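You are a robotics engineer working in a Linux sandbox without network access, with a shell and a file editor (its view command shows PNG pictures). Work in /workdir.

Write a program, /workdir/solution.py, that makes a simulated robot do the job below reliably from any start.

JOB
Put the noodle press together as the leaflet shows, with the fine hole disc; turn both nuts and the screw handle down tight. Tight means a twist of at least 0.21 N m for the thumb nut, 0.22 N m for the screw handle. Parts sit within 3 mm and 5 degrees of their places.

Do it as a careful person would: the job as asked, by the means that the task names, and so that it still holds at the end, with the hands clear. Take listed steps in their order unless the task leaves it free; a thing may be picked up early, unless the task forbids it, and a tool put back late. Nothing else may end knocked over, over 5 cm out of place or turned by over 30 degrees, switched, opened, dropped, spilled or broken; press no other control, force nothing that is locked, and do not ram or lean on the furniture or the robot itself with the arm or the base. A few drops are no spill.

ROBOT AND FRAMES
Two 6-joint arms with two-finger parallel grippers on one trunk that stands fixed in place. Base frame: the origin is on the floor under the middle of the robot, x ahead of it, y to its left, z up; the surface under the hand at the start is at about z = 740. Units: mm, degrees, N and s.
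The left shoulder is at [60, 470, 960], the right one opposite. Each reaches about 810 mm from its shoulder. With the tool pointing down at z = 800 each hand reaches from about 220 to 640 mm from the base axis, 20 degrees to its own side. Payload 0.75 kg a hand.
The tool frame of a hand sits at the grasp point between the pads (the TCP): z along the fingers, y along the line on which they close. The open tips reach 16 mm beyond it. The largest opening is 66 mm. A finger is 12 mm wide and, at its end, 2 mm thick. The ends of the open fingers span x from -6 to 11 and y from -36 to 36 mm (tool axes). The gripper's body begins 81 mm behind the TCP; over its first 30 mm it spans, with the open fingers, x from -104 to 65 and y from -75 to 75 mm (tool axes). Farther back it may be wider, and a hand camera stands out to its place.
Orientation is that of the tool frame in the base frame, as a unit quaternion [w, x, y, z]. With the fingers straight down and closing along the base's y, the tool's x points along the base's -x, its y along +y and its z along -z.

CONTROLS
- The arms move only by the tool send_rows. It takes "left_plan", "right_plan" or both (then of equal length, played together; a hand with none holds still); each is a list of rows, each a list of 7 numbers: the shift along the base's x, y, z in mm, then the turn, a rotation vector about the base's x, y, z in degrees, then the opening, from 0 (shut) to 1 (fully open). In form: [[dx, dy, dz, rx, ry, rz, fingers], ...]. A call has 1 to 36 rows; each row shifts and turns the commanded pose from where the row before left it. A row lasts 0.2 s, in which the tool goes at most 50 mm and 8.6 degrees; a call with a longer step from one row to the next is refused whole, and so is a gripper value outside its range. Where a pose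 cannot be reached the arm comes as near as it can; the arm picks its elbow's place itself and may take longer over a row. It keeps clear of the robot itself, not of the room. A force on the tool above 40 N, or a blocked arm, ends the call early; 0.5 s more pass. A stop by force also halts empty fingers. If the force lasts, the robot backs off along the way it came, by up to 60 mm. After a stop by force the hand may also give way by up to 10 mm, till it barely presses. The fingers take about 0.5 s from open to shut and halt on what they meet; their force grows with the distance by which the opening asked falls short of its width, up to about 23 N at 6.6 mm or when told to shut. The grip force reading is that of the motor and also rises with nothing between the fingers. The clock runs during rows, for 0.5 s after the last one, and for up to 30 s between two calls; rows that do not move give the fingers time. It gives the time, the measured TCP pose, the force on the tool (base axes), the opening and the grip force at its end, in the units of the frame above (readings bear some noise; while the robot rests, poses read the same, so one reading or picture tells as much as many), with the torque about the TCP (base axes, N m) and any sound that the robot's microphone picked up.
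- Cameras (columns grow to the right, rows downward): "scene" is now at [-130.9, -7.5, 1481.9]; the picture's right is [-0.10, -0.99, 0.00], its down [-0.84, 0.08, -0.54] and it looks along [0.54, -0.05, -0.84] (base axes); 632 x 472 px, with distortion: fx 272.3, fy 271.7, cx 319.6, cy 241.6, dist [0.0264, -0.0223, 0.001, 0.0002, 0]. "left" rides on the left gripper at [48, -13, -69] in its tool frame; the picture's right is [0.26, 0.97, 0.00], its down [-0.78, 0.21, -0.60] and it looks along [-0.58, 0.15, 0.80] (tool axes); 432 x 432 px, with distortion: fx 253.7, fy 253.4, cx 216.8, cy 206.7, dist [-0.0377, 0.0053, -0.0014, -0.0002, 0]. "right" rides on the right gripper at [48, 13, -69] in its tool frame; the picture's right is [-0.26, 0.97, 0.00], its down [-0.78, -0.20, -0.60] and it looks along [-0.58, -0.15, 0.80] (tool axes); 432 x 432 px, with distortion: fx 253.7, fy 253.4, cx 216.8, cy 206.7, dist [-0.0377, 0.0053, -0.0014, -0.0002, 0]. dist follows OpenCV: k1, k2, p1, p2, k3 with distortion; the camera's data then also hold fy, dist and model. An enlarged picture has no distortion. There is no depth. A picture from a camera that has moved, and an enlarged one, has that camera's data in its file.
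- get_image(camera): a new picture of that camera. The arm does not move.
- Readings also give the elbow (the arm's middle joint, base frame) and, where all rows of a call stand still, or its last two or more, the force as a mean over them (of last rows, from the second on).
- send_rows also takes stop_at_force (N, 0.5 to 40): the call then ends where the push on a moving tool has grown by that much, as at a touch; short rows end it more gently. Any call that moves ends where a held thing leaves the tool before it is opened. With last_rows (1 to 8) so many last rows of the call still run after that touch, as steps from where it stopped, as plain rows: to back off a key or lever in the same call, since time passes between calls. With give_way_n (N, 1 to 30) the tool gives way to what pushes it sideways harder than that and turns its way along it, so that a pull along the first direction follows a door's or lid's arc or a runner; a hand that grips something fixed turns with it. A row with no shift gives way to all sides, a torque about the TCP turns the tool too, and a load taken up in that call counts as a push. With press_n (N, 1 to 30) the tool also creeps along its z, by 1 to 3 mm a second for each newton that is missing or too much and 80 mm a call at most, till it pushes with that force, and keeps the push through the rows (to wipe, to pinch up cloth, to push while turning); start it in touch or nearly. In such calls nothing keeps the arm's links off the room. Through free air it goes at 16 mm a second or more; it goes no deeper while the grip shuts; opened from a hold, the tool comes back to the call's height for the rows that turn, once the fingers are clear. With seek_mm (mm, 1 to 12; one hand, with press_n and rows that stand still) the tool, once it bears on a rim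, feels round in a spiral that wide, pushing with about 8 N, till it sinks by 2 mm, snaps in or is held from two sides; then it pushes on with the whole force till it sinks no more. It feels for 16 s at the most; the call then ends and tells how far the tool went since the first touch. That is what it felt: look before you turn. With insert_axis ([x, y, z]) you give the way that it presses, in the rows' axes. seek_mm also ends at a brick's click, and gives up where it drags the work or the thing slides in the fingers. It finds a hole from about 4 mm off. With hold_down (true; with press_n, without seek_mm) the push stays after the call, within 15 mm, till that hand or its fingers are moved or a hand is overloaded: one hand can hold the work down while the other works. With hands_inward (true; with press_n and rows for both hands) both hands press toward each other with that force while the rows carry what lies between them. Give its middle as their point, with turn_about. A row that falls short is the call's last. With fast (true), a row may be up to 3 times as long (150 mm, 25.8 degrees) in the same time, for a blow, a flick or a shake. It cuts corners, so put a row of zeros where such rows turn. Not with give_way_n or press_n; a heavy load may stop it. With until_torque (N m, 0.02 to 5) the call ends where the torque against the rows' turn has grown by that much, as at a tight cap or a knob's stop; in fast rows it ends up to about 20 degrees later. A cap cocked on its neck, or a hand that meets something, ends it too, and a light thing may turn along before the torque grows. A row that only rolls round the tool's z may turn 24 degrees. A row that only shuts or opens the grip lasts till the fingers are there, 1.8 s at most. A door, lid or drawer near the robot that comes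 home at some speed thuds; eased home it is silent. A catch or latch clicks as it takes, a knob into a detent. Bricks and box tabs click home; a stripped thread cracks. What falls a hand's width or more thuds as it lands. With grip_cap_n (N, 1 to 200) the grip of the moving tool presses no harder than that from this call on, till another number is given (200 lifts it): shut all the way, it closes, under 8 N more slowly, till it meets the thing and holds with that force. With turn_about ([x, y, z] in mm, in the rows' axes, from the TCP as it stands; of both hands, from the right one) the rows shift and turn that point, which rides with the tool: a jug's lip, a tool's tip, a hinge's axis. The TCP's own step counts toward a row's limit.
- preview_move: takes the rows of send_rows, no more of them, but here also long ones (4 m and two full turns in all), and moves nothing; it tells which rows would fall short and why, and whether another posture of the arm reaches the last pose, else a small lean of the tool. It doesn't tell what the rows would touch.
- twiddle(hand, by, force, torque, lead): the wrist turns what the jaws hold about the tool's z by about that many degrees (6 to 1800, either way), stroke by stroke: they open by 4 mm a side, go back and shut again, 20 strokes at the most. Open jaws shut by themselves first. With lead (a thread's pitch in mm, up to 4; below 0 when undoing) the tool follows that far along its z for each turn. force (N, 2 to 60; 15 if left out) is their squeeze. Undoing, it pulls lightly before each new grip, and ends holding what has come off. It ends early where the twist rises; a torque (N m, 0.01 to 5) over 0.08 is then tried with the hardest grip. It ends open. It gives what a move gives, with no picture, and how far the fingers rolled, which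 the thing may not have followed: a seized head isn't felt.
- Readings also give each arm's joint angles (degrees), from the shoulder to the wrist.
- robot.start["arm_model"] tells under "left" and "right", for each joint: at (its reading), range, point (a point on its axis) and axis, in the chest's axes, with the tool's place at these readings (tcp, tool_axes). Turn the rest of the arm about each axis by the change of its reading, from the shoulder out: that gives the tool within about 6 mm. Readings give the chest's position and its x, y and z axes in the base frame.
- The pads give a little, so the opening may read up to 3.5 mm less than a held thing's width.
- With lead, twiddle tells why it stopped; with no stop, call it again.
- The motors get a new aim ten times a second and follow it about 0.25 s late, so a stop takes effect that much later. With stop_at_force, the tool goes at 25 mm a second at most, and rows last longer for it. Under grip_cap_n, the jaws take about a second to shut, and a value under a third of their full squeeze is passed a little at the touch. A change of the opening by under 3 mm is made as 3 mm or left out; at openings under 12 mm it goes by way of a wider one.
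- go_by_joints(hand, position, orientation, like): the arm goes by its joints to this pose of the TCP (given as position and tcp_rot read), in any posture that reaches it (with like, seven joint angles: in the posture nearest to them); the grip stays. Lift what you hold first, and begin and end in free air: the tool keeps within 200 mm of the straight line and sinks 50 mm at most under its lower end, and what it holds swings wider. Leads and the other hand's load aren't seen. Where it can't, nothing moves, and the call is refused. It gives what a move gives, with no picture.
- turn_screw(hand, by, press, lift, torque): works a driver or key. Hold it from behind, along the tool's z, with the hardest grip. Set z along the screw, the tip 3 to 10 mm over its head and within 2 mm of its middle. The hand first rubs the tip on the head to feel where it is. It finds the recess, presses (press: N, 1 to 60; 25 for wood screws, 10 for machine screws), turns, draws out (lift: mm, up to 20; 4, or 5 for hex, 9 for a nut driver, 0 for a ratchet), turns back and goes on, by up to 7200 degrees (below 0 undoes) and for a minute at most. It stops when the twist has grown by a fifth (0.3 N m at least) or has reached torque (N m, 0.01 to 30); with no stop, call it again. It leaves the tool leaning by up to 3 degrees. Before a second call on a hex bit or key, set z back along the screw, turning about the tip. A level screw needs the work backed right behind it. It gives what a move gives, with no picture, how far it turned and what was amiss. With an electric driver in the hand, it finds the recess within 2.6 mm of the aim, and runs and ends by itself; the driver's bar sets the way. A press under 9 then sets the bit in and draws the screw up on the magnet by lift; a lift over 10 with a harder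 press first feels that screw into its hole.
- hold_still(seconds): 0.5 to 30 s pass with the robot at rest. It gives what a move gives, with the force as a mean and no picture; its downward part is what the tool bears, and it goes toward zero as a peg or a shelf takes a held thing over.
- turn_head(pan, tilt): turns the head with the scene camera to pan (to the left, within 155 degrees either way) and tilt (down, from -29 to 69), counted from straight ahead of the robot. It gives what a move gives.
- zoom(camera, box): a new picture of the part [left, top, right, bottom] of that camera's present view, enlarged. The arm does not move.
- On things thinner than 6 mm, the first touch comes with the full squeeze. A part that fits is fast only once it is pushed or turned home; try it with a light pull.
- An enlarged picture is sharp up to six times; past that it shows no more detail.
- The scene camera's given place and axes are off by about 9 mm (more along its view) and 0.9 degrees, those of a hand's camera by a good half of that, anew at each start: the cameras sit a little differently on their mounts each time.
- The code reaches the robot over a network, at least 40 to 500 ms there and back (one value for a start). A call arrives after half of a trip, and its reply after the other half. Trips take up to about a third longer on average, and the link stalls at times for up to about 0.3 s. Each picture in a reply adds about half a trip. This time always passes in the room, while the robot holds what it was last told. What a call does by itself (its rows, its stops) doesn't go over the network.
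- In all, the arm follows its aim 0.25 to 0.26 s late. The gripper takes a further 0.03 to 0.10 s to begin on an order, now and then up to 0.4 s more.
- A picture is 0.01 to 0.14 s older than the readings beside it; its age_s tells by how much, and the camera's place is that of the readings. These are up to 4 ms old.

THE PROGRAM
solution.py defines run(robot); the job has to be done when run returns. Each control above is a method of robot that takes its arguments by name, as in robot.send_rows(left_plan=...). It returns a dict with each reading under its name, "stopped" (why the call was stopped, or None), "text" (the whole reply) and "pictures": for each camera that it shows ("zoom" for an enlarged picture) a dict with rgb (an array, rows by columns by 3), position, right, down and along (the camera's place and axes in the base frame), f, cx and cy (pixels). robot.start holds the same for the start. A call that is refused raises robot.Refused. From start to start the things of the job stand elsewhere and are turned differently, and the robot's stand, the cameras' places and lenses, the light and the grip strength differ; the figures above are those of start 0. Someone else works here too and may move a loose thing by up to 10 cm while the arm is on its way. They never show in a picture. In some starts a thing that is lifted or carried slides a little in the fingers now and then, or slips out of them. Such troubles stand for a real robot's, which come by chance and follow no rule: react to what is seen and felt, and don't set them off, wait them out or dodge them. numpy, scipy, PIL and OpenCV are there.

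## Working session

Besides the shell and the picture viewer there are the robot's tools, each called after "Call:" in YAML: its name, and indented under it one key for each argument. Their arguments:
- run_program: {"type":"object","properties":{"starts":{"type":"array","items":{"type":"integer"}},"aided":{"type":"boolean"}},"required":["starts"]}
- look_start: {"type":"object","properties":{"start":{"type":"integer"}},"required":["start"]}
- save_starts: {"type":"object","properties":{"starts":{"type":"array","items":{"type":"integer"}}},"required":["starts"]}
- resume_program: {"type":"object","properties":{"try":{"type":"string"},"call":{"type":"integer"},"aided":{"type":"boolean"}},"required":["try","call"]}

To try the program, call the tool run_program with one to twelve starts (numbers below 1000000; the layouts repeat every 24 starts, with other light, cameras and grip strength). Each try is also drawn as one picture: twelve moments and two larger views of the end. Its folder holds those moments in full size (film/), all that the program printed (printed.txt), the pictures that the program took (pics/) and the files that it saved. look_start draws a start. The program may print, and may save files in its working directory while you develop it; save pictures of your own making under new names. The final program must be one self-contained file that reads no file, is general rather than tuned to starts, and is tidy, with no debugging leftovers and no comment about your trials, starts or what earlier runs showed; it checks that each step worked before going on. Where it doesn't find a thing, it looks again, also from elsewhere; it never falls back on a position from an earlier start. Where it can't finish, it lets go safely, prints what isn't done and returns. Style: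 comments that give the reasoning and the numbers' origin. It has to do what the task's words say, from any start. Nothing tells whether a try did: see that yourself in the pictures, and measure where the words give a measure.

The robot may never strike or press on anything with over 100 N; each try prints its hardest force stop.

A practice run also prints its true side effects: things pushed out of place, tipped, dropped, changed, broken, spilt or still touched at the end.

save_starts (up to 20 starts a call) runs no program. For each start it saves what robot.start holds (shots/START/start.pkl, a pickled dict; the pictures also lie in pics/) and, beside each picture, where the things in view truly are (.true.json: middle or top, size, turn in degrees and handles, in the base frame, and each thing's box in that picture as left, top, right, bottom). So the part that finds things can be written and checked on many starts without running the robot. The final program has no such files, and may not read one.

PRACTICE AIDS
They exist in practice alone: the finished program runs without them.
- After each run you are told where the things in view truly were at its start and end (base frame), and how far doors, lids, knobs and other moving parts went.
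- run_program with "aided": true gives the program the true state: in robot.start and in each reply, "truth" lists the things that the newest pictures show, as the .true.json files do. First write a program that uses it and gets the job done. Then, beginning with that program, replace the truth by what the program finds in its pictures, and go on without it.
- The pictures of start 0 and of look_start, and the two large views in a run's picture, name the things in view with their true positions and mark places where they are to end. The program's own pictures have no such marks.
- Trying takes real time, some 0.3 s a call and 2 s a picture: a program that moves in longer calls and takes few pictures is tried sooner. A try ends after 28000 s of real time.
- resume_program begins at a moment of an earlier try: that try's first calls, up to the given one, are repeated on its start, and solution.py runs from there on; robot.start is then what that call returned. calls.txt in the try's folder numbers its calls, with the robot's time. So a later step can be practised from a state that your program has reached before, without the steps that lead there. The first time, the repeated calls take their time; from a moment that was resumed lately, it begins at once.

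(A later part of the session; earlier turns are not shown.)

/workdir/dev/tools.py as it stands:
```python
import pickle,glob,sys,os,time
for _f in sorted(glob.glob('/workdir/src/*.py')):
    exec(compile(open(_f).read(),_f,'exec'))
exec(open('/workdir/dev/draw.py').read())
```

```bash
cd /workdir; cat src/90_job.py; cat dev/show.py
```

```text
# ---------------------------------------------------------------- the job

class Job:
    def __init__(self, robot):
        self.rig = Rig(robot)
        new = functools.partial(Thing, self.rig.belief)
        self.leaflet, self.frame, self.block = new(LEAFLET), new(FRAME), new(BLOCK)
        self.dish, self.barrel, self.piston, self.bar, self.screw = map(new, (DISH, BARREL, PISTON, BAR, SCREW))
        self.discs = [new(DISC, raised=STAND_TOP), new(DISC, raised=STAND_TOP)]
        self.nuts = [new(NUT, "first nut"), new(NUT, "second nut")]
        # Large things are searched for first: a small one may fit a part of a large one.
        self.loose = [self.frame, self.bar, self.dish, self.screw, self.barrel, self.block, self.piston,
                      *self.discs, *self.nuts]
        self.done = []

    def pending(self):
        """The parts still to go on, in the leaflet's order, each with its seat and how closely it is lined up
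        (a third of its play)."""
        frame = self.frame
        steps = [(self.dish, Seat(frame, pose((0, 0, BASE_TOP)), lift=50, drop=0.5, sideways=92), 0.8),
                 # The fingers do not fit into the ring beside the disc, so it is let go where it was lined up.
                 (self.discs[0], Seat(frame, pose((0, 0, LEDGE)), 15, 60, drop=15 + HOVER), 0.7),
                 (self.barrel, Seat(frame, pose((0, 0, LEDGE + 3)), 12, 50), 1.0),
                 (self.piston, Seat(self.barrel, pose(), 60, 25), 0.6),
                 (self.bar, Seat(frame, pose((0, 0, BAR_SEAT)), 30, 20), 0.7),
                 # The nuts and the screw slide on freely; only their last 7 and 10 mm are turned.
                 (self.nuts[0], Seat(frame, pose((-STUD, 0, NUT_SEAT)), 16, 12, drop=7, plumb=True), 0.6),
                 (self.nuts[1], Seat(frame, pose((STUD, 0, NUT_SEAT)), 16, 12, drop=7, plumb=True), 0.6),
                 (self.screw, Seat(frame, pose((0, 0, BOSS_TOP - 57)), 57, 10, drop=10, plumb=True), 0.8)]
        return [step for step in steps if step[0] not in self.done]

    # ---- looking

    def overview(self):
        return self.rig.head.panorama(np.r_[grid(*ZONE.T, (TABLE, TABLE + 100)), [[850, 0, TABLE + 290]]])

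    def wake(self):
        """Finds the things, and how the arms and cameras truly stand to them."""
        rig = self.rig
        for arm in rig.arms:
            arm.follow(arm.eased([arm.goal, PARK]))
        view = self.overview()
        rig.discover(view, [self.leaflet], np.array([[560, -350], [900, 350]]))
        rig.discover(view, self.loose)
        rig.near = near_edge(view)
        self.discs.sort(key=lambda disc: -hole_count(view, disc) if disc in rig.things else -FEW_HOLES)
        for arm in rig.arms:
            with contextlib.suppress(Trouble):  # every later picture adds to the calibration, too
                self.calibrate(arm)
        for disc in [disc for disc in self.discs if disc in rig.things]:
            stand = Thing(rig.belief, STAND)
            stand.put(None, STAND.lying(*disc.place[:2, 3]), flat(2))
            rig.things.append(stand)

    def calibrate(self, arm):
        """Ties the hand's camera to its fingers, and both to the table, by pictures from several poses."""
        rig = self.rig
        rig.park(rig.other(arm))
        rig.travel(arm, np.array([-35 * np.sign(arm.link.shoulder[1]), -10, 100, 0, 90, 0]))
        for opening in (10, 33, WIDEST):
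            arm.grip(opening)
            rig.observe(View(arm.camera.enlarge((40, 90), (382, 432)), arm.camera), arm)
        for rolls in ((-30, 0, 30), (-120, -90, 90, 120)) if self.frame in rig.things else ():
            q = rig.vantage(arm, apply(self.frame.place, [(0, 0, 80)]), 330, rolls, but=self.frame)
            if q is not None:
                rig.travel(arm, q)
                view = arm.camera.shoot()
                for thing in sorted(rig.things, key=lambda thing: thing is not self.frame):
                    if arm.camera.sees(thing.outline)[1].mean() > 0.7:
                        rig.observe(view, thing)

    def survey(self):
        """Checks where everything stands, since someone may have moved it, and searches for what is missing."""
        def in_doubt(thing):
            if thing not in rig.things:
                return True
            thing.loosen(flat(0.7, 0.5))
            whole = len(Trace(view, thing.shape, thing.place, whole=True))
            return not rig.observe(view, thing) and rig.shown(view, thing) > 0.6 * whole

        rig = self.rig
        for arm in rig.arms:
            rig.park(arm)
        view = self.overview()
        # The frame is never hidden, and where it is missed, nothing else can be judged.
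        if in_doubt(self.frame):
            rig.forget(self.frame)
            self.frame.refuted = []
            rig.discover(view, [self.frame])
        if self.frame not in rig.things:
            self.sweep(self.frame, 420)
        rig.discover(view, [thing for thing in self.loose[1:] if thing.parent is None and in_doubt(thing)])
        rig.ghosts = []

    def look_from_afar(self, points, distance):
        """A picture of these points from the nearer free hand that gets a sight of them; None if neither does."""
        rig = self.rig
        for arm in sorted(rig.arms, key=lambda arm: norm(points[0] - arm.link.shoulder)):
            q = None if arm.load else rig.vantage(arm, points, distance)
            if q is not None:
                rig.park(rig.other(arm))
                rig.travel(arm, q)
                arm.grip(WIDEST)
                return arm.camera.shoot()
        return None

    def sweep(self, thing, distance=300):
        """Searches the table with the hands' cameras, beginning where the thing was last."""
        spots = [thing.middle * (1, 1, 0) + TABLE * UP, *grid((330, 480, 630), range(-450, 451, 180), [TABLE])]
        for spot in sorted(spots, key=lambda spot: norm(spot - thing.middle)):
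            view = self.look_from_afar(spot + ring_of(40, 15), distance)
            if view:
                self.rig.discover(view, [thing])
            if thing in self.rig.things:
                return
        raise Trouble(f"the {thing.name} is not to be found")

    def seek(self, thing, seat):
        """Finds a part that the scene camera does not show on the table: it may have dropped into its seat."""
        rig, last = self.rig, thing.place
        place = shifted(seat.turned(thing.kind, yaw_of(last) - yaw_of(seat.place)).place, seat.drop * seat.plumb * UP)
        view = self.look_from_afar(apply(place, thing.kind.balls[:, :3]), 230)
        if view and rig.observe(view, self.frame):
            thing.put(seat.parent, place, [3, 3, 4, 4, 4, 10])
            # The empty ring has edges much like those of a disc, but not its colour.
            empty = thing.kind is DISC and colour_share(view, colours(view), DISC, thing.place)[0] < 0.3
            if not empty and rig.observe(view, thing, least=0.55):
                rig.things.append(thing)
                return
            thing.put(None, last, np.zeros(6))
        self.sweep(thing)

    # ---- building

    def at_hand(self, thing):
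        """Whether a part lies on the table, ready to be taken."""
        return thing in self.rig.things and thing.parent is None and not thing.upside_down

    def movable(self, but=None):
        return [thing for thing, _, _ in self.pending() if self.at_hand(thing) and thing.kind is not DISC and thing is not but]

    def shift(self, move):
        pick(self.rig, move.arm, move.thing, move.grip)
        lay_down(self.rig, move.arm, move.seat)

    def able(self):
        return [arm for arm in self.rig.arms if workable(arm, self.frame.place)]

    def nearest(self):
        return min(self.able() or self.rig.arms, key=lambda arm: norm(self.frame.middle - arm.link.shoulder))

    def next_move(self, thing, seat):
        """The move that brings the thing to its seat or nearer to that; None if there is none."""
        arms = self.able() if seat.plumb else self.rig.arms
        return Planner(self.rig, thing).route(seat, arms) or make_room(self.rig, thing, seat, arms, self.movable(but=thing))

    def rehearse(self, haul=None):
        """Plans the rest of the job, after a haul if one is given, without moving. Gives the number of parts that
        would be left over and the cost of the moves up to there."""
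        def suppose(move):
            move.thing.parent, move.thing.local = move.seat.parent, move.seat.local
            # Each time that a part is laid down is a risk, most of all for the thin disc.
            costs.append(move.cost + (0 if move.seat.parent else 8 if move.thing.kind is DISC else 2))

        rig, steps, costs = self.rig, self.pending(), [haul.cost if haul else 0]
        saved = [(thing, thing.parent, thing.local) for thing in rig.things]
        try:
            for thing in haul.in_way if haul else ():
                move = out_of_way(rig, self.frame, haul, thing)
                if not move:
                    return len(steps), np.inf
                suppose(move)
            self.frame.local = haul.path[-1] if haul else self.frame.local
            for k, (thing, seat, _) in enumerate(steps):
                for _ in range(4):
                    move = self.at_hand(thing) and self.next_move(thing, seat)
                    if not move:
                        break
                    suppose(move)
                if self.at_hand(thing) or seat.plumb and not self.able():
                    return len(steps) - k, sum(costs)
            return 0, sum(costs)
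        finally:
            for thing, parent, local in saved:
                thing.parent, thing.local = parent, local

    def haul(self):
        """Pulls the frame elsewhere, after clearing its way, if the job cannot be finished where it stands and gets
        farther there. Tells whether it did."""
        rig, best = self.rig, ((self.rehearse()[0], -np.inf), None)
        for arm in rig.arms if best[0][0] else ():
            whole = 0
            for haul in itertools.islice(choice_of_hauls(rig, arm, self.frame, self.movable()), 12):
                outcome = self.rehearse(haul)
                best, whole = min(best, (outcome, haul), key=rating), whole + (outcome[0] == 0)
                if whole == 2:
                    break
        haul = best[1]
        if haul:
            for thing in haul.in_way:
                move = out_of_way(rig, self.frame, haul, thing)
                if not move:
                    raise Trouble(f"the {thing.name} is in the frame's way")
                self.shift(move)
            self.doubt_dish()
            drag(rig, self.frame, haul)
        return bool(haul)

    def doubt_dish(self):
        """The dish stands loose on the base, so it is measured again whenever that may have shaken it."""
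        self.done = [thing for thing in self.done if thing is not self.dish]

    def carry(self, move, within):
        """Takes a part to its seat."""
        rig, thing, arm = self.rig, move.thing, move.arm
        pick(rig, arm, thing, move.grip)
        if thing is self.screw:
            fold(rig, arm, self.frame)
        if not as_planned(arm, move.grip.hold):
            move = Planner(rig, thing).direct(move.seat, [arm])
        if not move:
            raise Trouble(f"the {thing.name} does not get to its place as it lies in the fingers")
        bring(rig, arm, move.seat)
        insert(rig, arm, move.seat, within)

    def fetch(self, thing, seat, within):
        """Makes one move toward getting the thing into its seat; gives the arm that has put it there, if one has."""
        held = thing.parent in self.rig.arms
        if thing.kind in FROM_BELOW and thing.upside_down:
            turn_over(self.rig, thing)
            return None
        # The frame is best pulled near while it is bare.
        if not held and not (self.done and self.able()) and self.haul():
            return None
        move = self.next_move(thing, seat)
        if move and move.seat.parent:
            self.carry(move, within)
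            return move.arm
        if held and not (move and move.thing is thing):
            self.put_aside(thing.parent)
        elif move:
            self.shift(move)
        elif not self.haul():
            if thing.parent is None:  # it may not lie as it seemed to from afar
                self.rig.forget(thing)
                self.sweep(thing)
            raise Trouble(f"neither hand gets the {thing.name} to its place")
        return None

    def advance(self, thing, seat, within):
        """Gets on with one step; tells whether the thing is now in its seat, and tight if it screws."""
        def entered():
            """Whether the thing is in its seat, or lacks only being turned down or centred."""
            aside, _, tilt = misfit(thing, seat)
            nearly = seat.plumb and aside < 4 or seat.sideways and aside < 20 and tilt < 4
            return seated(thing, seat) or thing.parent is seat.parent and nearly

        rig = self.rig
        for arm in rig.arms:
            if arm.load not in (None, thing):
                self.put_aside(arm)
        if thing not in rig.things:
            self.seek(thing, seat)
        if thing.parent is seat.parent and not (seat.plumb or seat.sideways):
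            inspect(rig, self.nearest(), thing, [1, 1, 2, 2, 2, 1])  # it got there by way of a mishap
        if thing.parent is seat.parent and not entered():
            see_to(rig, self.nearest(), thing, seat, views=2)
        if not entered():
            arm = self.fetch(thing, seat, within)
            if arm is None:
                return False
            if not entered():
                raise Trouble(f"the {thing.name} does not sit right")
        elif seat.plumb and not self.able():
            if not self.haul():
                raise Trouble("the frame cannot be brought within reach")
            return False
        else:
            arm = self.nearest()
        if seat.plumb:
            screw_home(rig, arm, thing, seat)
        elif seat.sideways:
            # Half of the 3 mm allowed, or two thirds once other parts are in the way of the hand.
            centre(rig, arm, thing, seat, within, 2.0 if self.done else 1.5)
        if not seated(thing, seat):
            raise Trouble(f"the {thing.name} is off its place")
        if thing is self.bar:  # it lies level on the posts, with 0.75 mm of play round the studs
            thing.put(seat.parent, seat.place, flat(0.4, 0.3))
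        return True

    def build(self):
        """Works on the first step that is not done, till all are or one has gone wrong a dozen times."""
        mishaps = collections.Counter()
        for _ in range(70):
            if not self.pending():
                return
            thing, seat, within = self.pending()[0]
            try:
                self.recover(afresh=mishaps[thing] % 3 == 2)
                self.survey()
                if self.advance(thing, seat, within):
                    self.done.append(thing)
                    if thing is self.screw:
                        self.doubt_dish()
            except (Trouble, np.linalg.LinAlgError) as trouble:
                mishaps[thing] += 1
                if mishaps[thing] == 12:
                    raise Trouble(trouble) from trouble
                print(f"Trying again, as {trouble}.")
                for arm in self.rig.arms:
                    arm.shunned = np.r_[arm.shunned, [arm.q]]
                if isinstance(trouble, WrongDisc):
                    self.discs.reverse()

    # ---- when something goes wrong

    def put_aside(self, arm):
        """Lays what a hand holds on a free spot, so that it can be taken afresh."""
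        move = Planner(self.rig, arm.load).aside([arm], lambda place: 0)
        if move:
            with contextlib.suppress(Trouble):
                lay_down(self.rig, arm, move.seat)
        if arm.load:
            set_down(self.rig, arm)

    def recover(self, afresh):
        """After a mishap: opens the hands that hold nothing, and if asked, puts down what the others hold."""
        for arm in self.rig.arms:
            if arm.load and not holds(arm, arm.held.width):
                self.rig.forget(arm.load)
            if arm.load and afresh:
                self.put_aside(arm)
            elif not arm.load and arm.order == 0:
                arm.grip(min(arm.opening + 12, WIDEST))

    def leave(self):
        """Leaves the hands empty and clear."""
        for act in (lambda: self.recover(afresh=True), *(functools.partial(self.rig.park, arm) for arm in self.rig.arms)):
            try:
                act()
            except Trouble as trouble:
                print(f"While clearing the hands: {trouble}.")


def run(robot):
    job = Job(robot)
    try:
        job.wake()
        job.build()
    except Trouble as trouble:
        print(f"Giving up, as {trouble}.")
    job.leave()
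    undone = [thing.name for thing, _, _ in job.pending()]
    print("Not done: " + ", ".join(undone) if undone else "The press is put together, and the nuts and the screw are tight.")
# usage: show.py run call [call...]  -> /tmp/a.png with overlays
exec(open('/workdir/dev/tools.py').read())
K={k.name:k for k in list(globals().values()) if isinstance(k,Kind)}
class C: place=np.eye(4); arm=None
ims=[]; up=float(os.environ.get('UP',1)); d=sorted(glob.glob('/workdir/runs/'+sys.argv[1]+'*'))[0]
for n in sys.argv[2:]:
    e=pickle.load(open(d+'/ov/%04d.pkl'%int(n),'rb')); C.place=e['place']
    v=View(dict(rgb=cv2.imdecode(e['jpg'],1),f=e['f'],cx=e['cx'],cy=e['cy']),C)
    it=[(K[k].shape,p) for k,p in e['things']]+[(jaws(o),p) for o,p in e['jaws']]
    im=overlay(v,[] if os.environ.get('RAW') else it,up,it); cv2.putText(im,'%s %s %s'%(n,e['name'],e['ok']),(3,14),0,.5,(255,0,0),1); ims.append(im)
montage(ims,min(len(ims),int(os.environ.get('COLS',3))))
```

```bash
cd /workdir; cat src/70_arm.py; cat src/80_rig.py
```

```text
# ---------------------------------------------------------------- moving one arm

class Trouble(Exception):
    """A step did not work as it should."""


class WrongDisc(Trouble):
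    """Seen from near, the disc is not the one with the fine holes."""


# Joint ranges, less a margin for the friction: a command out of reach would be cut short without notice.
LOW, HIGH = np.array([-120, -60, 28, -120, 8, -170.0]), np.array([120, 70, 165, 120, 122, 170.0])
PARK = np.array([0, -25, 105, 0, 100, 0.0])  # high at its own side, out of the scene camera's way
JOINT_ERROR = [1.0, 0.6, 0.8, 2.5, 1.7, 1.5]  # standard deviation of true angle less reading
STRAY = np.array([1.5, 1.5, 1.5, 0.3, 0.3, 0.3])  # the rest of the error, which changes over some 60 degrees of travel
RUN_UP = np.array([0.45, 0.68, 0.6, 0.68, 0.75, 1.2])  # the last stretch of a fine move: 3 to 5 mm for each joint
# The bar weighs 6 N, nearly the payload, and the barrel 2.5 N. With the middle of the hand some 25 mm farther
# from the shoulder than this, that joint no longer lifts them.
CARRY = {BAR: 550.0, BARREL: 625.0}


def spare(q):
    """How far the joints are from the ends of their ranges."""
    return np.minimum(q - LOW, HIGH - q).min()


class Arm(Node):
    """Where the hand truly is, and how to get it somewhere in spite of the joints' friction.

    Friction acts like play: a joint moves only while its command is a whole band ahead of it. goal is where
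    the joints are meant to be and pull is how far the command is ahead of that, in bands.
    """

    def __init__(self, rig, hand):
        self.rig, self.hand, self.link = rig, hand, Linkage(rig.last, hand)
        self.belief, self.parent, self.slots = rig.belief, None, rig.belief.add(self, 15)
        self.belief.spread[self.slots, self.slots] = np.diag(np.square([*JOINT_ERROR, 1.5, 1.5, 1.5, *STRAY]))
        self.errors = np.zeros(15)  # of six joints, of the shoulder's place, and the stray part
        self.q = self.joints
        self.update()
        self.goal, self.pull = self.q, np.zeros(6)
        self.order, self.load, self.held = WIDEST, None, None  # the opening asked for; what it carries, and by which grip
        self.shunned = np.zeros((0, 6))  # joint angles at which something went wrong
        self.camera = Camera(rig, hand, self, [3.5] * 3 + [0.35] * 3)

    # ---- where it is

    def reading(self, name):
        return self.rig.last[f"{self.hand}_{name}"]

    @property
    def joints(self):
        return np.delete(self.reading("joint angles"), 2) * self.link.mirror

    @property
    def twist(self):
        """The torque against turning clockwise, with the wrist's own friction in it."""
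        return -self.read[:3, 2] @ self.reading("torque")

    @property
    def opening(self):
        return round(max(self.reading("opening"), 0) * 2) / 2

    @property
    def hold(self):
        """Its grip, as the load was last seen to lie in it."""
        return self.held._replace(hold=inv(self.load.local))

    def update(self):
        self.called = pose(self.reading("position"), Rotation.from_quat(np.roll(self.reading("tcp_rot"), -1)).as_matrix())
        self.note(self.called)

    def note(self, read):
        # The pose is given more finely than the joint angles are.
        q = self.link.inverse(read, self.joints)
        q = self.joints if q is None else q
        keep = np.exp(-max(norm((q - self.q) * (1, 1, 1, 1, 1, 0.3)) - 0.15, 0) / 60)
        stray = slice(self.slots.stop - 6, self.slots.stop)
        self.belief.spread[stray] *= keep
        self.belief.spread[:, stray] *= keep
        self.belief.spread[stray, stray] += np.diag(STRAY ** 2) * (1 - keep ** 2)
        self.errors[9:] *= keep
        self.read, self.q = read, q
        self.correct(0)

    def correct(self, by):
        self.errors += by
        self.local = self.at(self.q)

    def rates(self):
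        joints = [gap(self.local, self.at(self.q + step)) * 100 for step in np.eye(6) / 100]
        return np.c_[np.transpose(joints), np.eye(6, 3), np.eye(6)]

    @property
    def _rest(self):
        return self.errors[9:] + np.r_[self.errors[6:9], 0, 0, 0]

    def at(self, q):
        """The true pose of the tool at these readings."""
        return nudged(self.link.forward(q + self.errors[:6]), self._rest)

    def solve(self, tool, near=None):
        """The readings at which the tool truly has this pose; None if they are out of range."""
        q = self.link.inverse(nudged(tool, -self._rest), near)
        return q - self.errors[:6] if q is not None and spare(q - self.errors[:6]) > 0 else None

    def reach(self, tool, near=None):
        q = self.solve(tool, near)
        if q is None:
            raise Trouble(f"the {self.hand} hand cannot reach that far")
        return q

    def balls(self, q=None, opening=None):
        """Balls that fill the fingers, and those that fill the rest of the hand and the forearm."""
        elbow, wrist, tool = self.link.chain((self.q if q is None else q) + self.errors[:6])
        tool = nudged(tool, self._rest)
        fingers, body = hand_balls(self.hand, self.opening if opening is None else opening)
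        forearm = np.c_[np.linspace(elbow, wrist, 7), np.full(7, 40)]
        return moved_balls(tool, fingers), np.r_[moved_balls(tool, body), forearm]

    def overreach(self, tool, load):
        """The level shift that brings the hand near enough to its shoulder to lift a load of that kind."""
        inward = (self.link.shoulder - apply(tool, (0, 0, -100))) * (1, 1, 0)
        return unit(inward) * max(norm(inward) - CARRY.get(load, np.inf), 0)

    def strain(self, tools, obstacles, opening=WIDEST, least=3.0, load=None):
        """How awkward it is for the hand to go through these poses, with a load of that kind; infinite if it cannot."""
        if load in CARRY and any(norm(self.overreach(tool, load)) > 1 for tool in tools):
            return np.inf
        joints = [self.solve(tool) for tool in tools]
        if any(q is None for q in joints) or np.ptp(joints, axis=0).max() > 60:
            return np.inf
        # Under the bar the elbow stays more bent, or the load would read as a blow.
        play, room = spare(np.array(joints) - (0, 0, 18 * (load is BAR), 0, 0, 0)), np.inf
        for q in joints[::-1]:
            fingers, body = self.balls(q, opening)
            # The bulky part of the hand is known less well than the fingers, and swings wider.
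            room = min(room, obstacles.room(fingers, table=False), obstacles.room(body) - 5)
            if room < least or play < 2.5:
                return np.inf
        mishaps = (cdist(self.shunned, joints, "chebyshev").min(1) < 12).sum()
        return 4 / (room + 1 - least) ** 0.7 + 6 / play + abs(joints[0][3]) / 80 + abs(joints[0][5]) / 500 + mishaps ** 2

    # ---- moving

    def _send(self, rows, **options):
        """Plays the rows; gives the reason for a stop, if there was one."""
        for first in range(0, len(rows), 36):
            plan = [[*map(float, row), self.order / WIDEST] for row in rows[first:first + 36]]
            stopped = self.rig.call("send_rows", **{self.hand + "_plan": plan}, **options)["stopped"]
            if stopped:
                self.forget_command()
                if "held thing left" in stopped:
                    if self.load:
                        self.rig.forget(self.load)
                    raise Trouble("a thing slipped out of the fingers")
                return stopped
        return None

    def slack(self, q):
        """How far each joint sags, and half its play. At the shoulder both grow with the load, so with the reach."""
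        _, wrist, tool = self.link.chain(q)
        load = norm((wrist + 90 * tool[:3, 2] - self.link.shoulder)[:2]) / 500
        return (np.array([0, 1.45 * load + 0.15, 0.25, 0, -0.08, 0]),
                np.array([0.14, 0.77 * load + 0.45, 0.43, 0.16, 0.18, 0.14]))

    def command(self, q):
        sag, band = self.slack(q)
        return self.link.forward(q - sag + self.pull * band)

    def forget_command(self):
        """For when the robot has set the command to the measured pose."""
        sag, band = self.slack(self.q)
        self.goal, self.pull = self.q, (sag / band).clip(-1, 1)

    def follow(self, path, learn=1.0, **options):
        """Takes the joints along the path, a row for each point. Of what they then still lack, the share learn
        is put down to the command, so that the next move makes up for it; in touch with something that is 0."""
        aim, mark, rows = self.command(self.goal), self.goal, []
        for q in path:
            moves = abs(q - mark) > 0.06
            self.pull, mark = np.where(moves, np.sign(q - mark), self.pull), np.where(moves, q, mark)
            step, aim = gap(aim, self.command(q)), self.command(q)
            # The force is reckoned from the joints' torques. The straighter the arm, the more of it their drag
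            # and a load make, till a brisk move is stopped as if it had met something.
            longest = np.interp(q[2] - 20 * bool(self.load), (30, 75), (8, 49))
            count = int(max(norm(step[:3]) / longest, norm(step[3:]) / (23.5 if options.get("fast") else 8.5))) + 1
            rows += [step / count] * count
        idle = abs(np.diff([self.goal, *path], axis=0)).sum(0) < 0.15
        self.goal = path[-1]
        stopped = self._send(rows + [np.zeros(6)], **options)
        if stopped and "torque grew" not in stopped:
            raise Trouble(f"the {self.hand} hand met something")
        if not stopped:
            lack = learn * (self.goal - self.q)
            self.goal, self.pull = self.goal - lack, (self.pull + idle * lack / self.slack(self.q)[1]).clip(-1, 1)
        return stopped

    def eased(self, stops, pace=36.0):
        """A path through these joint angles that starts and ends gently, at most pace mm a row."""
        stops = np.array(stops)
        lengths = [max(norm(gap(self.at(a), self.at(b))[:3]) / pace, abs(b - a).max() / (pace / 5), 1e-6)
                   for a, b in zip(stops, stops[1:])]
        marks = np.r_[0, np.cumsum(lengths)]
        count = int(marks[-1]) + 3
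        speed = np.minimum(np.minimum(np.arange(count), np.arange(count)[::-1]) + 0.7, 3)
        along = np.cumsum(speed) / speed.sum() * marks[-1]
        return np.transpose([np.interp(along, marks, column) for column in stops.T])

    def line(self, tool, pace):
        """The joint angles along the straight line from where the hand is meant to be to this pose."""
        start, path = self.at(self.goal), [self.goal]
        way = gap(start, tool)
        count = int(max(norm(way[:3]), 3 * norm(way[3:])) / pace) + 1
        for k in range(count):
            path.append(self.reach(nudged(start, way * (k + 1) / count), path[-1]))
        return path[1:]

    def glide(self, tool, pace=8.0, learn=1.0, **options):
        return self.follow(self.line(tool, pace), learn, **options)

    def settle(self, tool, onward=-10 * UP, within=0.7):
        """Comes to rest at a pose nearby, each joint arriving the way that it has to go on: then the friction
        is the same each time, and the stroke onward runs straight."""
        q = self.reach(tool, self.goal)
        stroke = (self.reach(shifted(tool, onward), q) - q) / norm(onward)
        back = RUN_UP * np.where(abs(stroke) > 0.006, np.sign(stroke), (-1, 1, 1, 1, -1, -1)) + 3 * stroke
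        # Slowing down keeps the joints from overshooting. The motors ignore a change of aim under some 0.4 mm or
        # degrees, so the wrist wiggles to make the last, short steps count.
        run_up = [q - share * back + (0, 0, 0, 0, 0, wiggle)
                  for share, wiggle in zip((1, 1, 0.8, 0.55, 0.33, 0.17, 0.06, 0), (1.3, 0) * 4)]
        # Each try lands about half a millimetre off by chance, so what is learnt is the mean over the tries.
        for tries in range(9):
            self.follow([*self.eased([self.goal, run_up[0]], 15)[1:], *run_up], max(1 / (tries + 1), 0.3))
            if norm(gap(self.place, tool) * (1, 1, 0.4, 0.7, 0.7, 0.4)) < within * (1 + tries / 8):
                break

    def push(self, tool, pace=3.0):
        """Goes for a pose that may lie beyond a touch; gives the shift that the hand is then short of it."""
        self.glide(tool, pace, learn=0)
        return gap(self.place, tool)[:3]

    def relax(self):
        """Takes the command back to where the hand is, so that it presses on nothing."""
        step, self.goal = gap(self.command(self.goal), self.command(self.q)), self.q
        self._send([step / 4] * 4)

    def rest(self):
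        """Takes the command to the middle of the joints' play, where they do not creep."""
        aim, self.pull = self.command(self.goal), np.zeros(6)
        self._send([gap(aim, self.command(self.goal)) / 2] * 2)

    def roll(self, to, fast=False, **options):
        """Turns the wrist alone, to that angle."""
        count = int(abs(to - self.goal[5]) / (23 if fast else 8.3)) + 1
        return self.follow(np.linspace(self.goal, [*self.goal[:5], to], count + 1)[1:], fast=fast, **options)

    def grip(self, opening):
        if opening != self.order:
            self.order = opening
            self._send([np.zeros(6)] * 2)


# ---------------------------------------------------------------- the robot and what it knows of the table

class Rig:
    def __init__(self, robot):
        self.robot, self.last = robot, robot.start
        self.belief, self.things = Belief(), []
        self.ghosts = []  # kinds and last poses of things that went missing since the table was last looked over
        self.near = ZONE[0, 0]  # how near to the robot the table is known to reach
        self.arms = [Arm(self, "left"), Arm(self, "right")]
        self.head = Camera(self, "scene", None, [9.0] * 3 + [0.9] * 3)

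    def ask(self, name, **arguments):
        try:
            return getattr(self.robot, name)(**arguments)
        except self.robot.Refused as refusal:
            raise Trouble(f"the robot refused {name}: {refusal}") from refusal

    def call(self, name, **arguments):
        self.last = self.ask(name, **arguments)
        for arm in self.arms:
            arm.update()
        return self.last

    def other(self, arm):
        return self.arms[arm is self.arms[0]]

    # ---- looking

    def blockers(self, view, *but):
        out = [(thing.shape, thing.place) for thing in self.things if thing not in but]
        for arm in self.arms:
            if arm not in but:
                out.append((jaws(arm.opening), arm.place))
            if arm is not view.camera.arm:
                out.append((Balls(arm.balls()[1]), np.eye(4)))
        return out

    def shown(self, view, thing):
        """How many samples of a thing that picture would show, were it where it is thought to be."""
        return len(Trace(view, thing.shape, thing.place, self.blockers(view, thing)))

    def fitted(self, view, node, start):
        view.place = view.camera.place
        shape = jaws(node.opening) if node in self.arms else node.shape
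        spread, blockers = self.belief.expect(node, view.camera)[1], self.blockers(view, node)
        if start is not None:
            return refine(view, shape, start, node.place, spread, blockers, 5)
        fit = locate(view, shape, node.place, spread, blockers)
        if fit.score < 0.7:
            # The belief may be surer than it should be: a far better fit at three times the doubt overrules it.
            free = locate(view, shape, node.place, 9 * spread, blockers)
            if free.merit > max(fit.merit + 0.1, 0.5):
                return free
        return fit

    def observe(self, view, node, least=0.45, start=None):
        """Fits a thing, or an arm's own fingers, to a picture and learns from the fit if it is a good one.
        Given a start, the fit is sought only there."""
        fit = self.fitted(view, node, start)
        good = fit.score > least and fit.count >= 12 and fit.surprise < 45
        if good:
            self.belief.take(node, view.camera, fit)
            view.place = view.camera.place
        # From above, the cross bar hides all of the frame but its base, which is too far down to tell where
        # the studs are. So the bar is fitted as well, and has the last word.
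        for bar in self.things if start is None and (good or fit.count < 12) else ():
            if bar.kind is BAR and bar.parent is node:
                self.observe(view, bar, least=0.55)
        return good

    def picture(self, camera, *things, points=None):
        """A picture of these things (or of those points), wide enough for the doubt about where they are."""
        doubt = max(np.sqrt(np.trace(self.belief.between(thing, camera)[1][:3, :3])) for thing in things)
        return camera.shoot(np.vstack([thing.outline for thing in things]) if points is None else points, 5 + 2 * doubt)

    def look(self, camera, *things, points=None):
        """Gives those of the things that one new picture shows."""
        view = self.picture(camera, *things, points=points)
        return [thing for thing in things if self.observe(view, thing)]

    def confirm(self, camera, thing):
        """Makes sure that a loose thing is still about where it was. One that has gone is forgotten."""
        was = thing.outline
        thing.loosen(flat(0.7, 0.5))
        view = self.picture(camera, thing)
        if self.observe(view, thing):
            return
        # Where the hand or its load hides most of it, the scene camera is asked.
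        shown = self.shown(view, thing)
        if shown < 120 and self.look(self.head, thing) or shown < 25:
            return
        # It may have been nudged, or else it may lean on something.
        for doubt in (flat(10, 8), [0, 0, 6, 7, 7, 0]):
            thing.loosen(doubt)
            if self.observe(self.picture(camera, thing), thing, least=0.5):
                if cdist(thing.outline, was).min(1).max() < 8:
                    return
                break
        else:
            thing.refuted.append(thing.middle)
            self.forget(thing)
        raise Trouble(f"the {thing.name} is not where it was")

    def forget(self, thing):
        """Has a thing searched for anew, along with what it bears."""
        gone = [other for other in self.things if other in thing.stack]
        self.things = [other for other in self.things if other not in gone]
        self.ghosts += [(other.kind, other.place) for other in gone if other.parent not in self.arms]
        thing.put(None, thing.place, np.zeros(6))
        thing.raised, thing.moved = 0.0, True
        for arm in self.arms:
            arm.load = None if arm.load is thing else arm.load

    def ground(self, points, stands=False):
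        """How high over the table a thing would lie at each of these points; on a stand only if it is a disc."""
        out = np.zeros(len(points))
        for thing in self.things:
            x, y, _ = abs(apply(inv(thing.place), points)).T
            if thing.kind is FRAME:
                out[(x < 95) & (y < 65)] = BASE_TOP
            elif thing.kind is STAND and stands:
                out[np.hypot(x, y) < 15] = STAND_TOP
        return out

    def candidates(self, view, masks, thing, lies, zone):
        """The merit and the pose of each place at which a picture may show the thing, in one of these lies."""
        def ground(points):
            return np.maximum(thing.raised, self.ground(points, kind is DISC) * (kind is not FRAME))

        # What a thing bears has moved with it.
        kind, borne = thing.kind, thing.stack[1:]
        blockers = self.blockers(view, thing, *borne)
        doubt = np.diag(np.square([5, 5, 0.012 * (view.eye[2] - TABLE), 1, 1, 4]))
        taken = Obstacles([(other.kind, other.place) for other in self.things
                           if other.root is not thing and other.kind is not LEAFLET])
        for place in scan(view, masks, kind, lies, ground, blockers, zone):
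            carried = [(other.shape, place @ inv(thing.place) @ other.place) for other in borne]
            fit = locate(view, kind.shape, place, doubt, blockers + carried)
            shown = fit.count / max(len(Trace(view, kind.shape, fit.place, spacing=4.0, whole=True)), 1)
            merit = fit.merit * min(1, 0.35 + shown, 0.4 + colour_share(view, masks, kind, fit.place)[0])
            # The fit may float a little along the line of sight; the thing itself lies on the ground.
            lying = nudged(place, gap(place, fit.place) * (0, 0, 0, 0, 0, 1))
            middle, height = apply(fit.place, kind.shape.middle), apply(lying, kind.shape.middle)
            middle += (middle - view.eye) * (height[2] - middle[2]) / (middle[2] - view.eye[2])
            lying = shifted(lying, middle - height)
            # Its middle is in no other thing, though its rim may seem to be, if it leans on one.
            free = taken.room(moved_balls(lying, np.r_[kind.balls, [[*kind.shape.middle, 8]]]), table=False) > -8
            if free and (view.camera.arm or all(norm(middle - point) > 12 for point in thing.refuted)):
                yield merit, lying

    def discover(self, view, things, zone=ZONE):
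        """Searches a picture for things whose places are unknown or in doubt, and takes in those that it finds."""
        masks = colours(view) if things else None
        for thing in things:
            kind, known = thing.kind, thing in self.things
            found = list(self.candidates(view, masks, thing, kind.lies, zone))
            if thing.moved and kind.fallen:
                found += self.candidates(view, masks, thing, kind.fallen, zone)
            merit, best = max(found, key=rating, default=(0, None))
            # True fits score 0.5 to 0.95. It takes more to move a known thing than to find a missing one, and
            # least to find the frame, which looks like nothing else.
            enough = 0.35 if kind is FRAME else 0.55 if known else 0.45
            if merit < enough or known and norm(apply(best, kind.shape.middle) - thing.middle) < 8:
                continue
            # Of the turns that look alike, the one nearest to its last keeps what it bears on the right side.
            turn = yaw_of(thing.place) - yaw_of(best)
            thing.put(None, best @ spun(turn - wrap(turn, kind.period or 360)), flat(25, 8))
            if thing.upside_down:
                thing.loosen([0, 0, 2, 4, 4, 0])  # the bar may rest on its boss and one end
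            self.things += [other for other in thing.stack if other not in self.things]
            self.observe(view, thing, start=thing.place)

    # ---- keeping clear

    def layout(self, but=()):
        return [(thing.kind, thing.place) for thing in self.things if thing not in but] + self.ghosts

    def obstacles(self, arm):
        return Obstacles(self.layout(but=[arm.load]), np.vstack(self.other(arm).balls()))

    def swept(self, arm, q):
        """Balls for the arm at these joint angles, with what it carries."""
        balls = list(arm.balls(q))
        if arm.load:
            balls.append(moved_balls(arm.at(q) @ arm.load.local, arm.load.kind.balls))
        return np.vstack(balls)

    def free_way(self, arm, q):
        """A path by the joints, as low as 20 mm of room on the way allows (less where it starts and ends)."""
        def ladder(q):
            """Ever higher poses over this one: straight up while that is in reach, then by the shoulder."""
            rungs = [q]
            for _ in range(6):
                top = rungs[-1]
                higher = arm.solve(shifted(arm.at(top), 55 * UP), top)
                if higher is None:
                    by = np.clip(top[1] + 35, 0, 9)
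                    higher = top + (0, -by, 0, 0, np.clip(HIGH[4] - 3 - top[4], 0, by), 0)
                rungs.append(higher)
            return rungs

        def clear(q, margin):
            tip = arm.at(q)[:3, 3]
            need = min(margin, *(room - 1.5 + margin * norm(tip - place) / 130 for room, place in ends))
            return obstacles.room(self.swept(arm, q)) > need

        obstacles = self.obstacles(arm)
        ends = [(obstacles.room(self.swept(arm, end)), arm.at(end)[:3, 3]) for end in (arm.goal, q)]
        up, down = ladder(arm.goal), ladder(q)
        # While something is missing it may be anywhere, so the hand first rises over the tallest of the things.
        lowest = sum(arm.at(rung)[2, 3] < TABLE + 300 for rung in up[:-1]) if self.ghosts else 0
        for margin in (20, 10, 4):
            for first, last in sorted(itertools.product(range(lowest, 7), range(7)), key=sum):
                stops = up[:first + 1] + down[last::-1]
                if all(clear(point, margin) for point in arm.eased(stops, 14)):
                    return arm.eased(stops, margin + 8 if arm.load else margin + 18)
        return None

    def back_out(self, arm):
        """Takes a hand that cannot rise to where it can: straight back or sideways, whichever has the most room."""
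        def room(way):
            shifts = [way * k / 8 for k in range(1, 9)] + [way + 30 * UP, way + 60 * UP]
            joints = [arm.solve(shifted(tool, by), arm.goal) for by in shifts]
            return sum(-99 if q is None else -np.exp(-obstacles.room(self.swept(arm, q)) / 4) for q in joints)

        tool, obstacles = arm.at(arm.goal), self.obstacles(arm)
        ways = [length * way for length in (45, 90) for way in (-tool[:3, 2], UP, *unit(ring_of(1, 0.1, 12)))]
        arm.glide(shifted(tool, max(ways, key=room)), 6)

    def travel(self, arm, q):
        path = self.free_way(arm, q)
        if path is None:
            self.back_out(arm)
            path = self.free_way(arm, q)
        if path is None:
            raise Trouble(f"there is no free way for the {arm.hand} hand")
        arm.follow(path)

    def park(self, arm):
        if abs(arm.goal - PARK).max() > 8:
            self.travel(arm, PARK)

    # ---- choosing poses

    def vantage(self, arm, points, distance, rolls=range(-150, 151, 30), but=None):
        """Joint angles at which the hand's camera has the best sight of the points, past the open fingers.
        Where tall things leave no room at that distance, it looks from farther off or more from the side."""
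        obstacles, best, point = self.obstacles(arm), (np.inf, None), points.mean(0)
        blockers = [(thing.shape, thing.place) for thing in self.things if thing is not but]
        for times, aside, tilt, roll in itertools.product((1, 1.3, 1.65), (0, -35, 35), (0, 15, 30, 45), rolls):
            cost = 4 * (times - 1) + abs(aside) / 50 + tilt / 30
            if cost < best[0] and (tilt or not aside):
                turn = rot((0, 0, bearing(point - arm.link.shoulder) + aside)) @ rot((0, 180 - tilt, 0)) @ rot((0, 0, roll))
                tool = pose(point - turn @ apply(arm.camera.local, unit((0, -0.22, 1)) * distance * times), turn)
                cost += arm.strain([tool], obstacles, least=25)
                if cost < best[0]:
                    cost += 5 * hidden(points, (tool @ arm.camera.local)[:3, 3], blockers).mean()
                    best = min(best, (cost, arm.solve(tool)), key=rating)
        return best[1]
```

```bash
cd /workdir; ls runs/044_start120/ov | sed -n 1,400p | tr '\n' ' ' | cut -c1-1500; UP=1 COLS=3 python3 dev/show.py 044_start120 300 301 303 305 307 311 && echo ok; sed -n 298,308p runs/044_start120/readings.txt | cut -c1-400
```

```text
0017.pkl 0020.pkl 0022.pkl 0024.pkl 0026.pkl 0028.pkl 0032.pkl 0034.pkl 0036.pkl 0038.pkl 0040.pkl 0056.pkl 0059.pkl 0061.pkl 0064.pkl 0069.pkl 0071.pkl 0077.pkl 0080.pkl 0083.pkl 0087.pkl 0089.pkl 0091.pkl 0093.pkl 0095.pkl 0099.pkl 0101.pkl 0103.pkl 0107.pkl 0109.pkl 0111.pkl 0113.pkl 0117.pkl 0119.pkl 0122.pkl 0126.pkl 0128.pkl 0130.pkl 0132.pkl 0136.pkl 0152.pkl 0155.pkl 0157.pkl 0160.pkl 0162.pkl 0164.pkl 0169.pkl 0172.pkl 0178.pkl 0194.pkl 0197.pkl 0199.pkl 0202.pkl 0204.pkl 0209.pkl 0212.pkl 0228.pkl 0230.pkl 0236.pkl 0252.pkl 0254.pkl 0256.pkl 0259.pkl 0264.pkl 0282.pkl 0284.pkl 0286.pkl 0289.pkl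 0291.pkl 0293.pkl 0298.pkl 0300.pkl 0301.pkl 0303.pkl 0305.pkl 0307.pkl 0311.pkl 0312.pkl 0316.pkl 0324.pkl 0325.pkl 0327.pkl 0328.pkl 0332.pkl 0334.pkl 0338.pkl 0343.pkl 0348.pkl 0353.pkl 0355.pkl 0362.pkl 0363.pkl 0365.pkl 0366.pkl 0370.pkl 0372.pkl 0375.pkl 0380.pkl 0383.pkl 0385.pkl 0392.pkl 0393.pkl 0395.pkl 0396.pkl 0413.pkl 0415.pkl 0417.pkl 0421.pkl 0427.pkl 0429.pkl 0430.pkl 0432.pkl 0435.pkl 0440.pkl 0441.pkl 0457.pkl 0459.pkl 0461.pkl 0463.pkl 0468.pkl 0470.pkl 0471.pkl 0473.pkl 0477.pkl 0484.pkl 0485.pkl 0501.pkl 0504.pkl 0505.pkl 0506.pkl 0522.pkl 0525.pkl 0529.pkl 0531.pkl 0547.pkl 0550.pkl 0566.pkl 0568.pkl 0584.pkl 0587.pkl 0588.pkl 0589.pkl 0606.pkl 0609.pkl 0616.pkl 0619.pkl 0635.pkl 0639.pkl 0655.pkl 0659.pkl 0675.pkl 0678.pkl 0680.pkl 0681.pkl 0685.pkl 0705.pkl 0721.pkl 0737.pkl 0741.pkl 0757.pkl 0788.pkl 
ok
[769, 1541.1, "left", 31, [282.7, 467.8, 1109.3], [0.5, -25.2, 0.0, 105.2, 0.1, 99.7, 0.7], [7.3, -0.7, 3.4], [0.01, -0.21, 0.04], 66.0, 0.2, null]
[770, 1543.8, "right", 10, [397.7, -287.7, 964.4], [27.6, 8.5, 0.0, 97.7, 1.4, 76.0, 4.9], [-5.6, -3.3, -0.2], [-0.1, 0.15, 0.02], 65.8, 0.1, null]
[772, 1554.0, "right", 12, [280.9, -471.1, 1109.3], [-0.4, -25.6, 0.0, 105.4, 0.2, 99.8, -0.8], [6.1, 1.2, 2.5], [-0.04, -0.2, 0.03], 65.8, 0.1, null]
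[773, 1557.3, "left", 13, [440.3, 158.9, 959.8], [39.5, 28.1, 0.0, 68.9, -0.5, 83.1, -32.8], [-8.1, 8.0, -0.9], [0.15, 0.18, -0.01], 66.0, 0.1, null]
[775, 1571.4, "left", 22, [282.1, 467.6, 1109.0], [0.5, -25.3, 0.0, 105.3, 0.1, 99.7, 0.4], [6.9, -0.8, 5.7], [-0.07, 0.28, -0.02], 66.0, 0.0, null]
[776, 1576.3, "right", 21, [342.8, -172.6, 963.1], [45.8, 13.5, 0.0, 91.0, 1.3, 77.7, -65.8], [-5.0, -5.4, -1.0], [-0.21, 0.07, 0.0], 65.8, 0.0, null]
[778, 1589.3, "right", 25, [547.0, -432.6, 964.9], [3.9, 28.6, 0.0, 67.2, 1.3, 86.0, 4.5], [-5.9, 0.2, 0.7], [0.03, 0.18, 0.03], 65.8, 0.0, null]
[780, 1597.8, "right", 20, [279.9, -471.1, 1110.0], [-0.3, -25.3, 0.0, 105.1, 0.0, 100.5, -0.5], [5.8, 1.0, 3.3], [0.06, 0.22, -0.04], 65.8, 0.1, null]
[781, 1601.6, "left", 15, [553.6, 282.0, 959.3], [20.9, 37.2, 0.0, 53.6, -0.2, 89.3, 1.6], [-12.2, 4.8, -2.1], [0.1, 0.14, 0.03], 66.0, 0.0, null]
[783, 1611.6, "left", 24, [281.9, 467.2, 1109.5], [0.7, -25.2, 0.0, 105.2, 0.1, 99.9, 0.3], [6.5, -0.8, 6.0], [-0.02, 0.24, -0.05], 66.0, 0.0, null]
[784, 1615.0, "right", 13, [276.2, -335.1, 962.6], [30.8, -14.9, 0.0, 125.0, 1.5, 72.1, -32.9], [-0.1, -0.7, 3.5], [-0.07, 0.23, -0.02], 65.8, 0.0, null]
```

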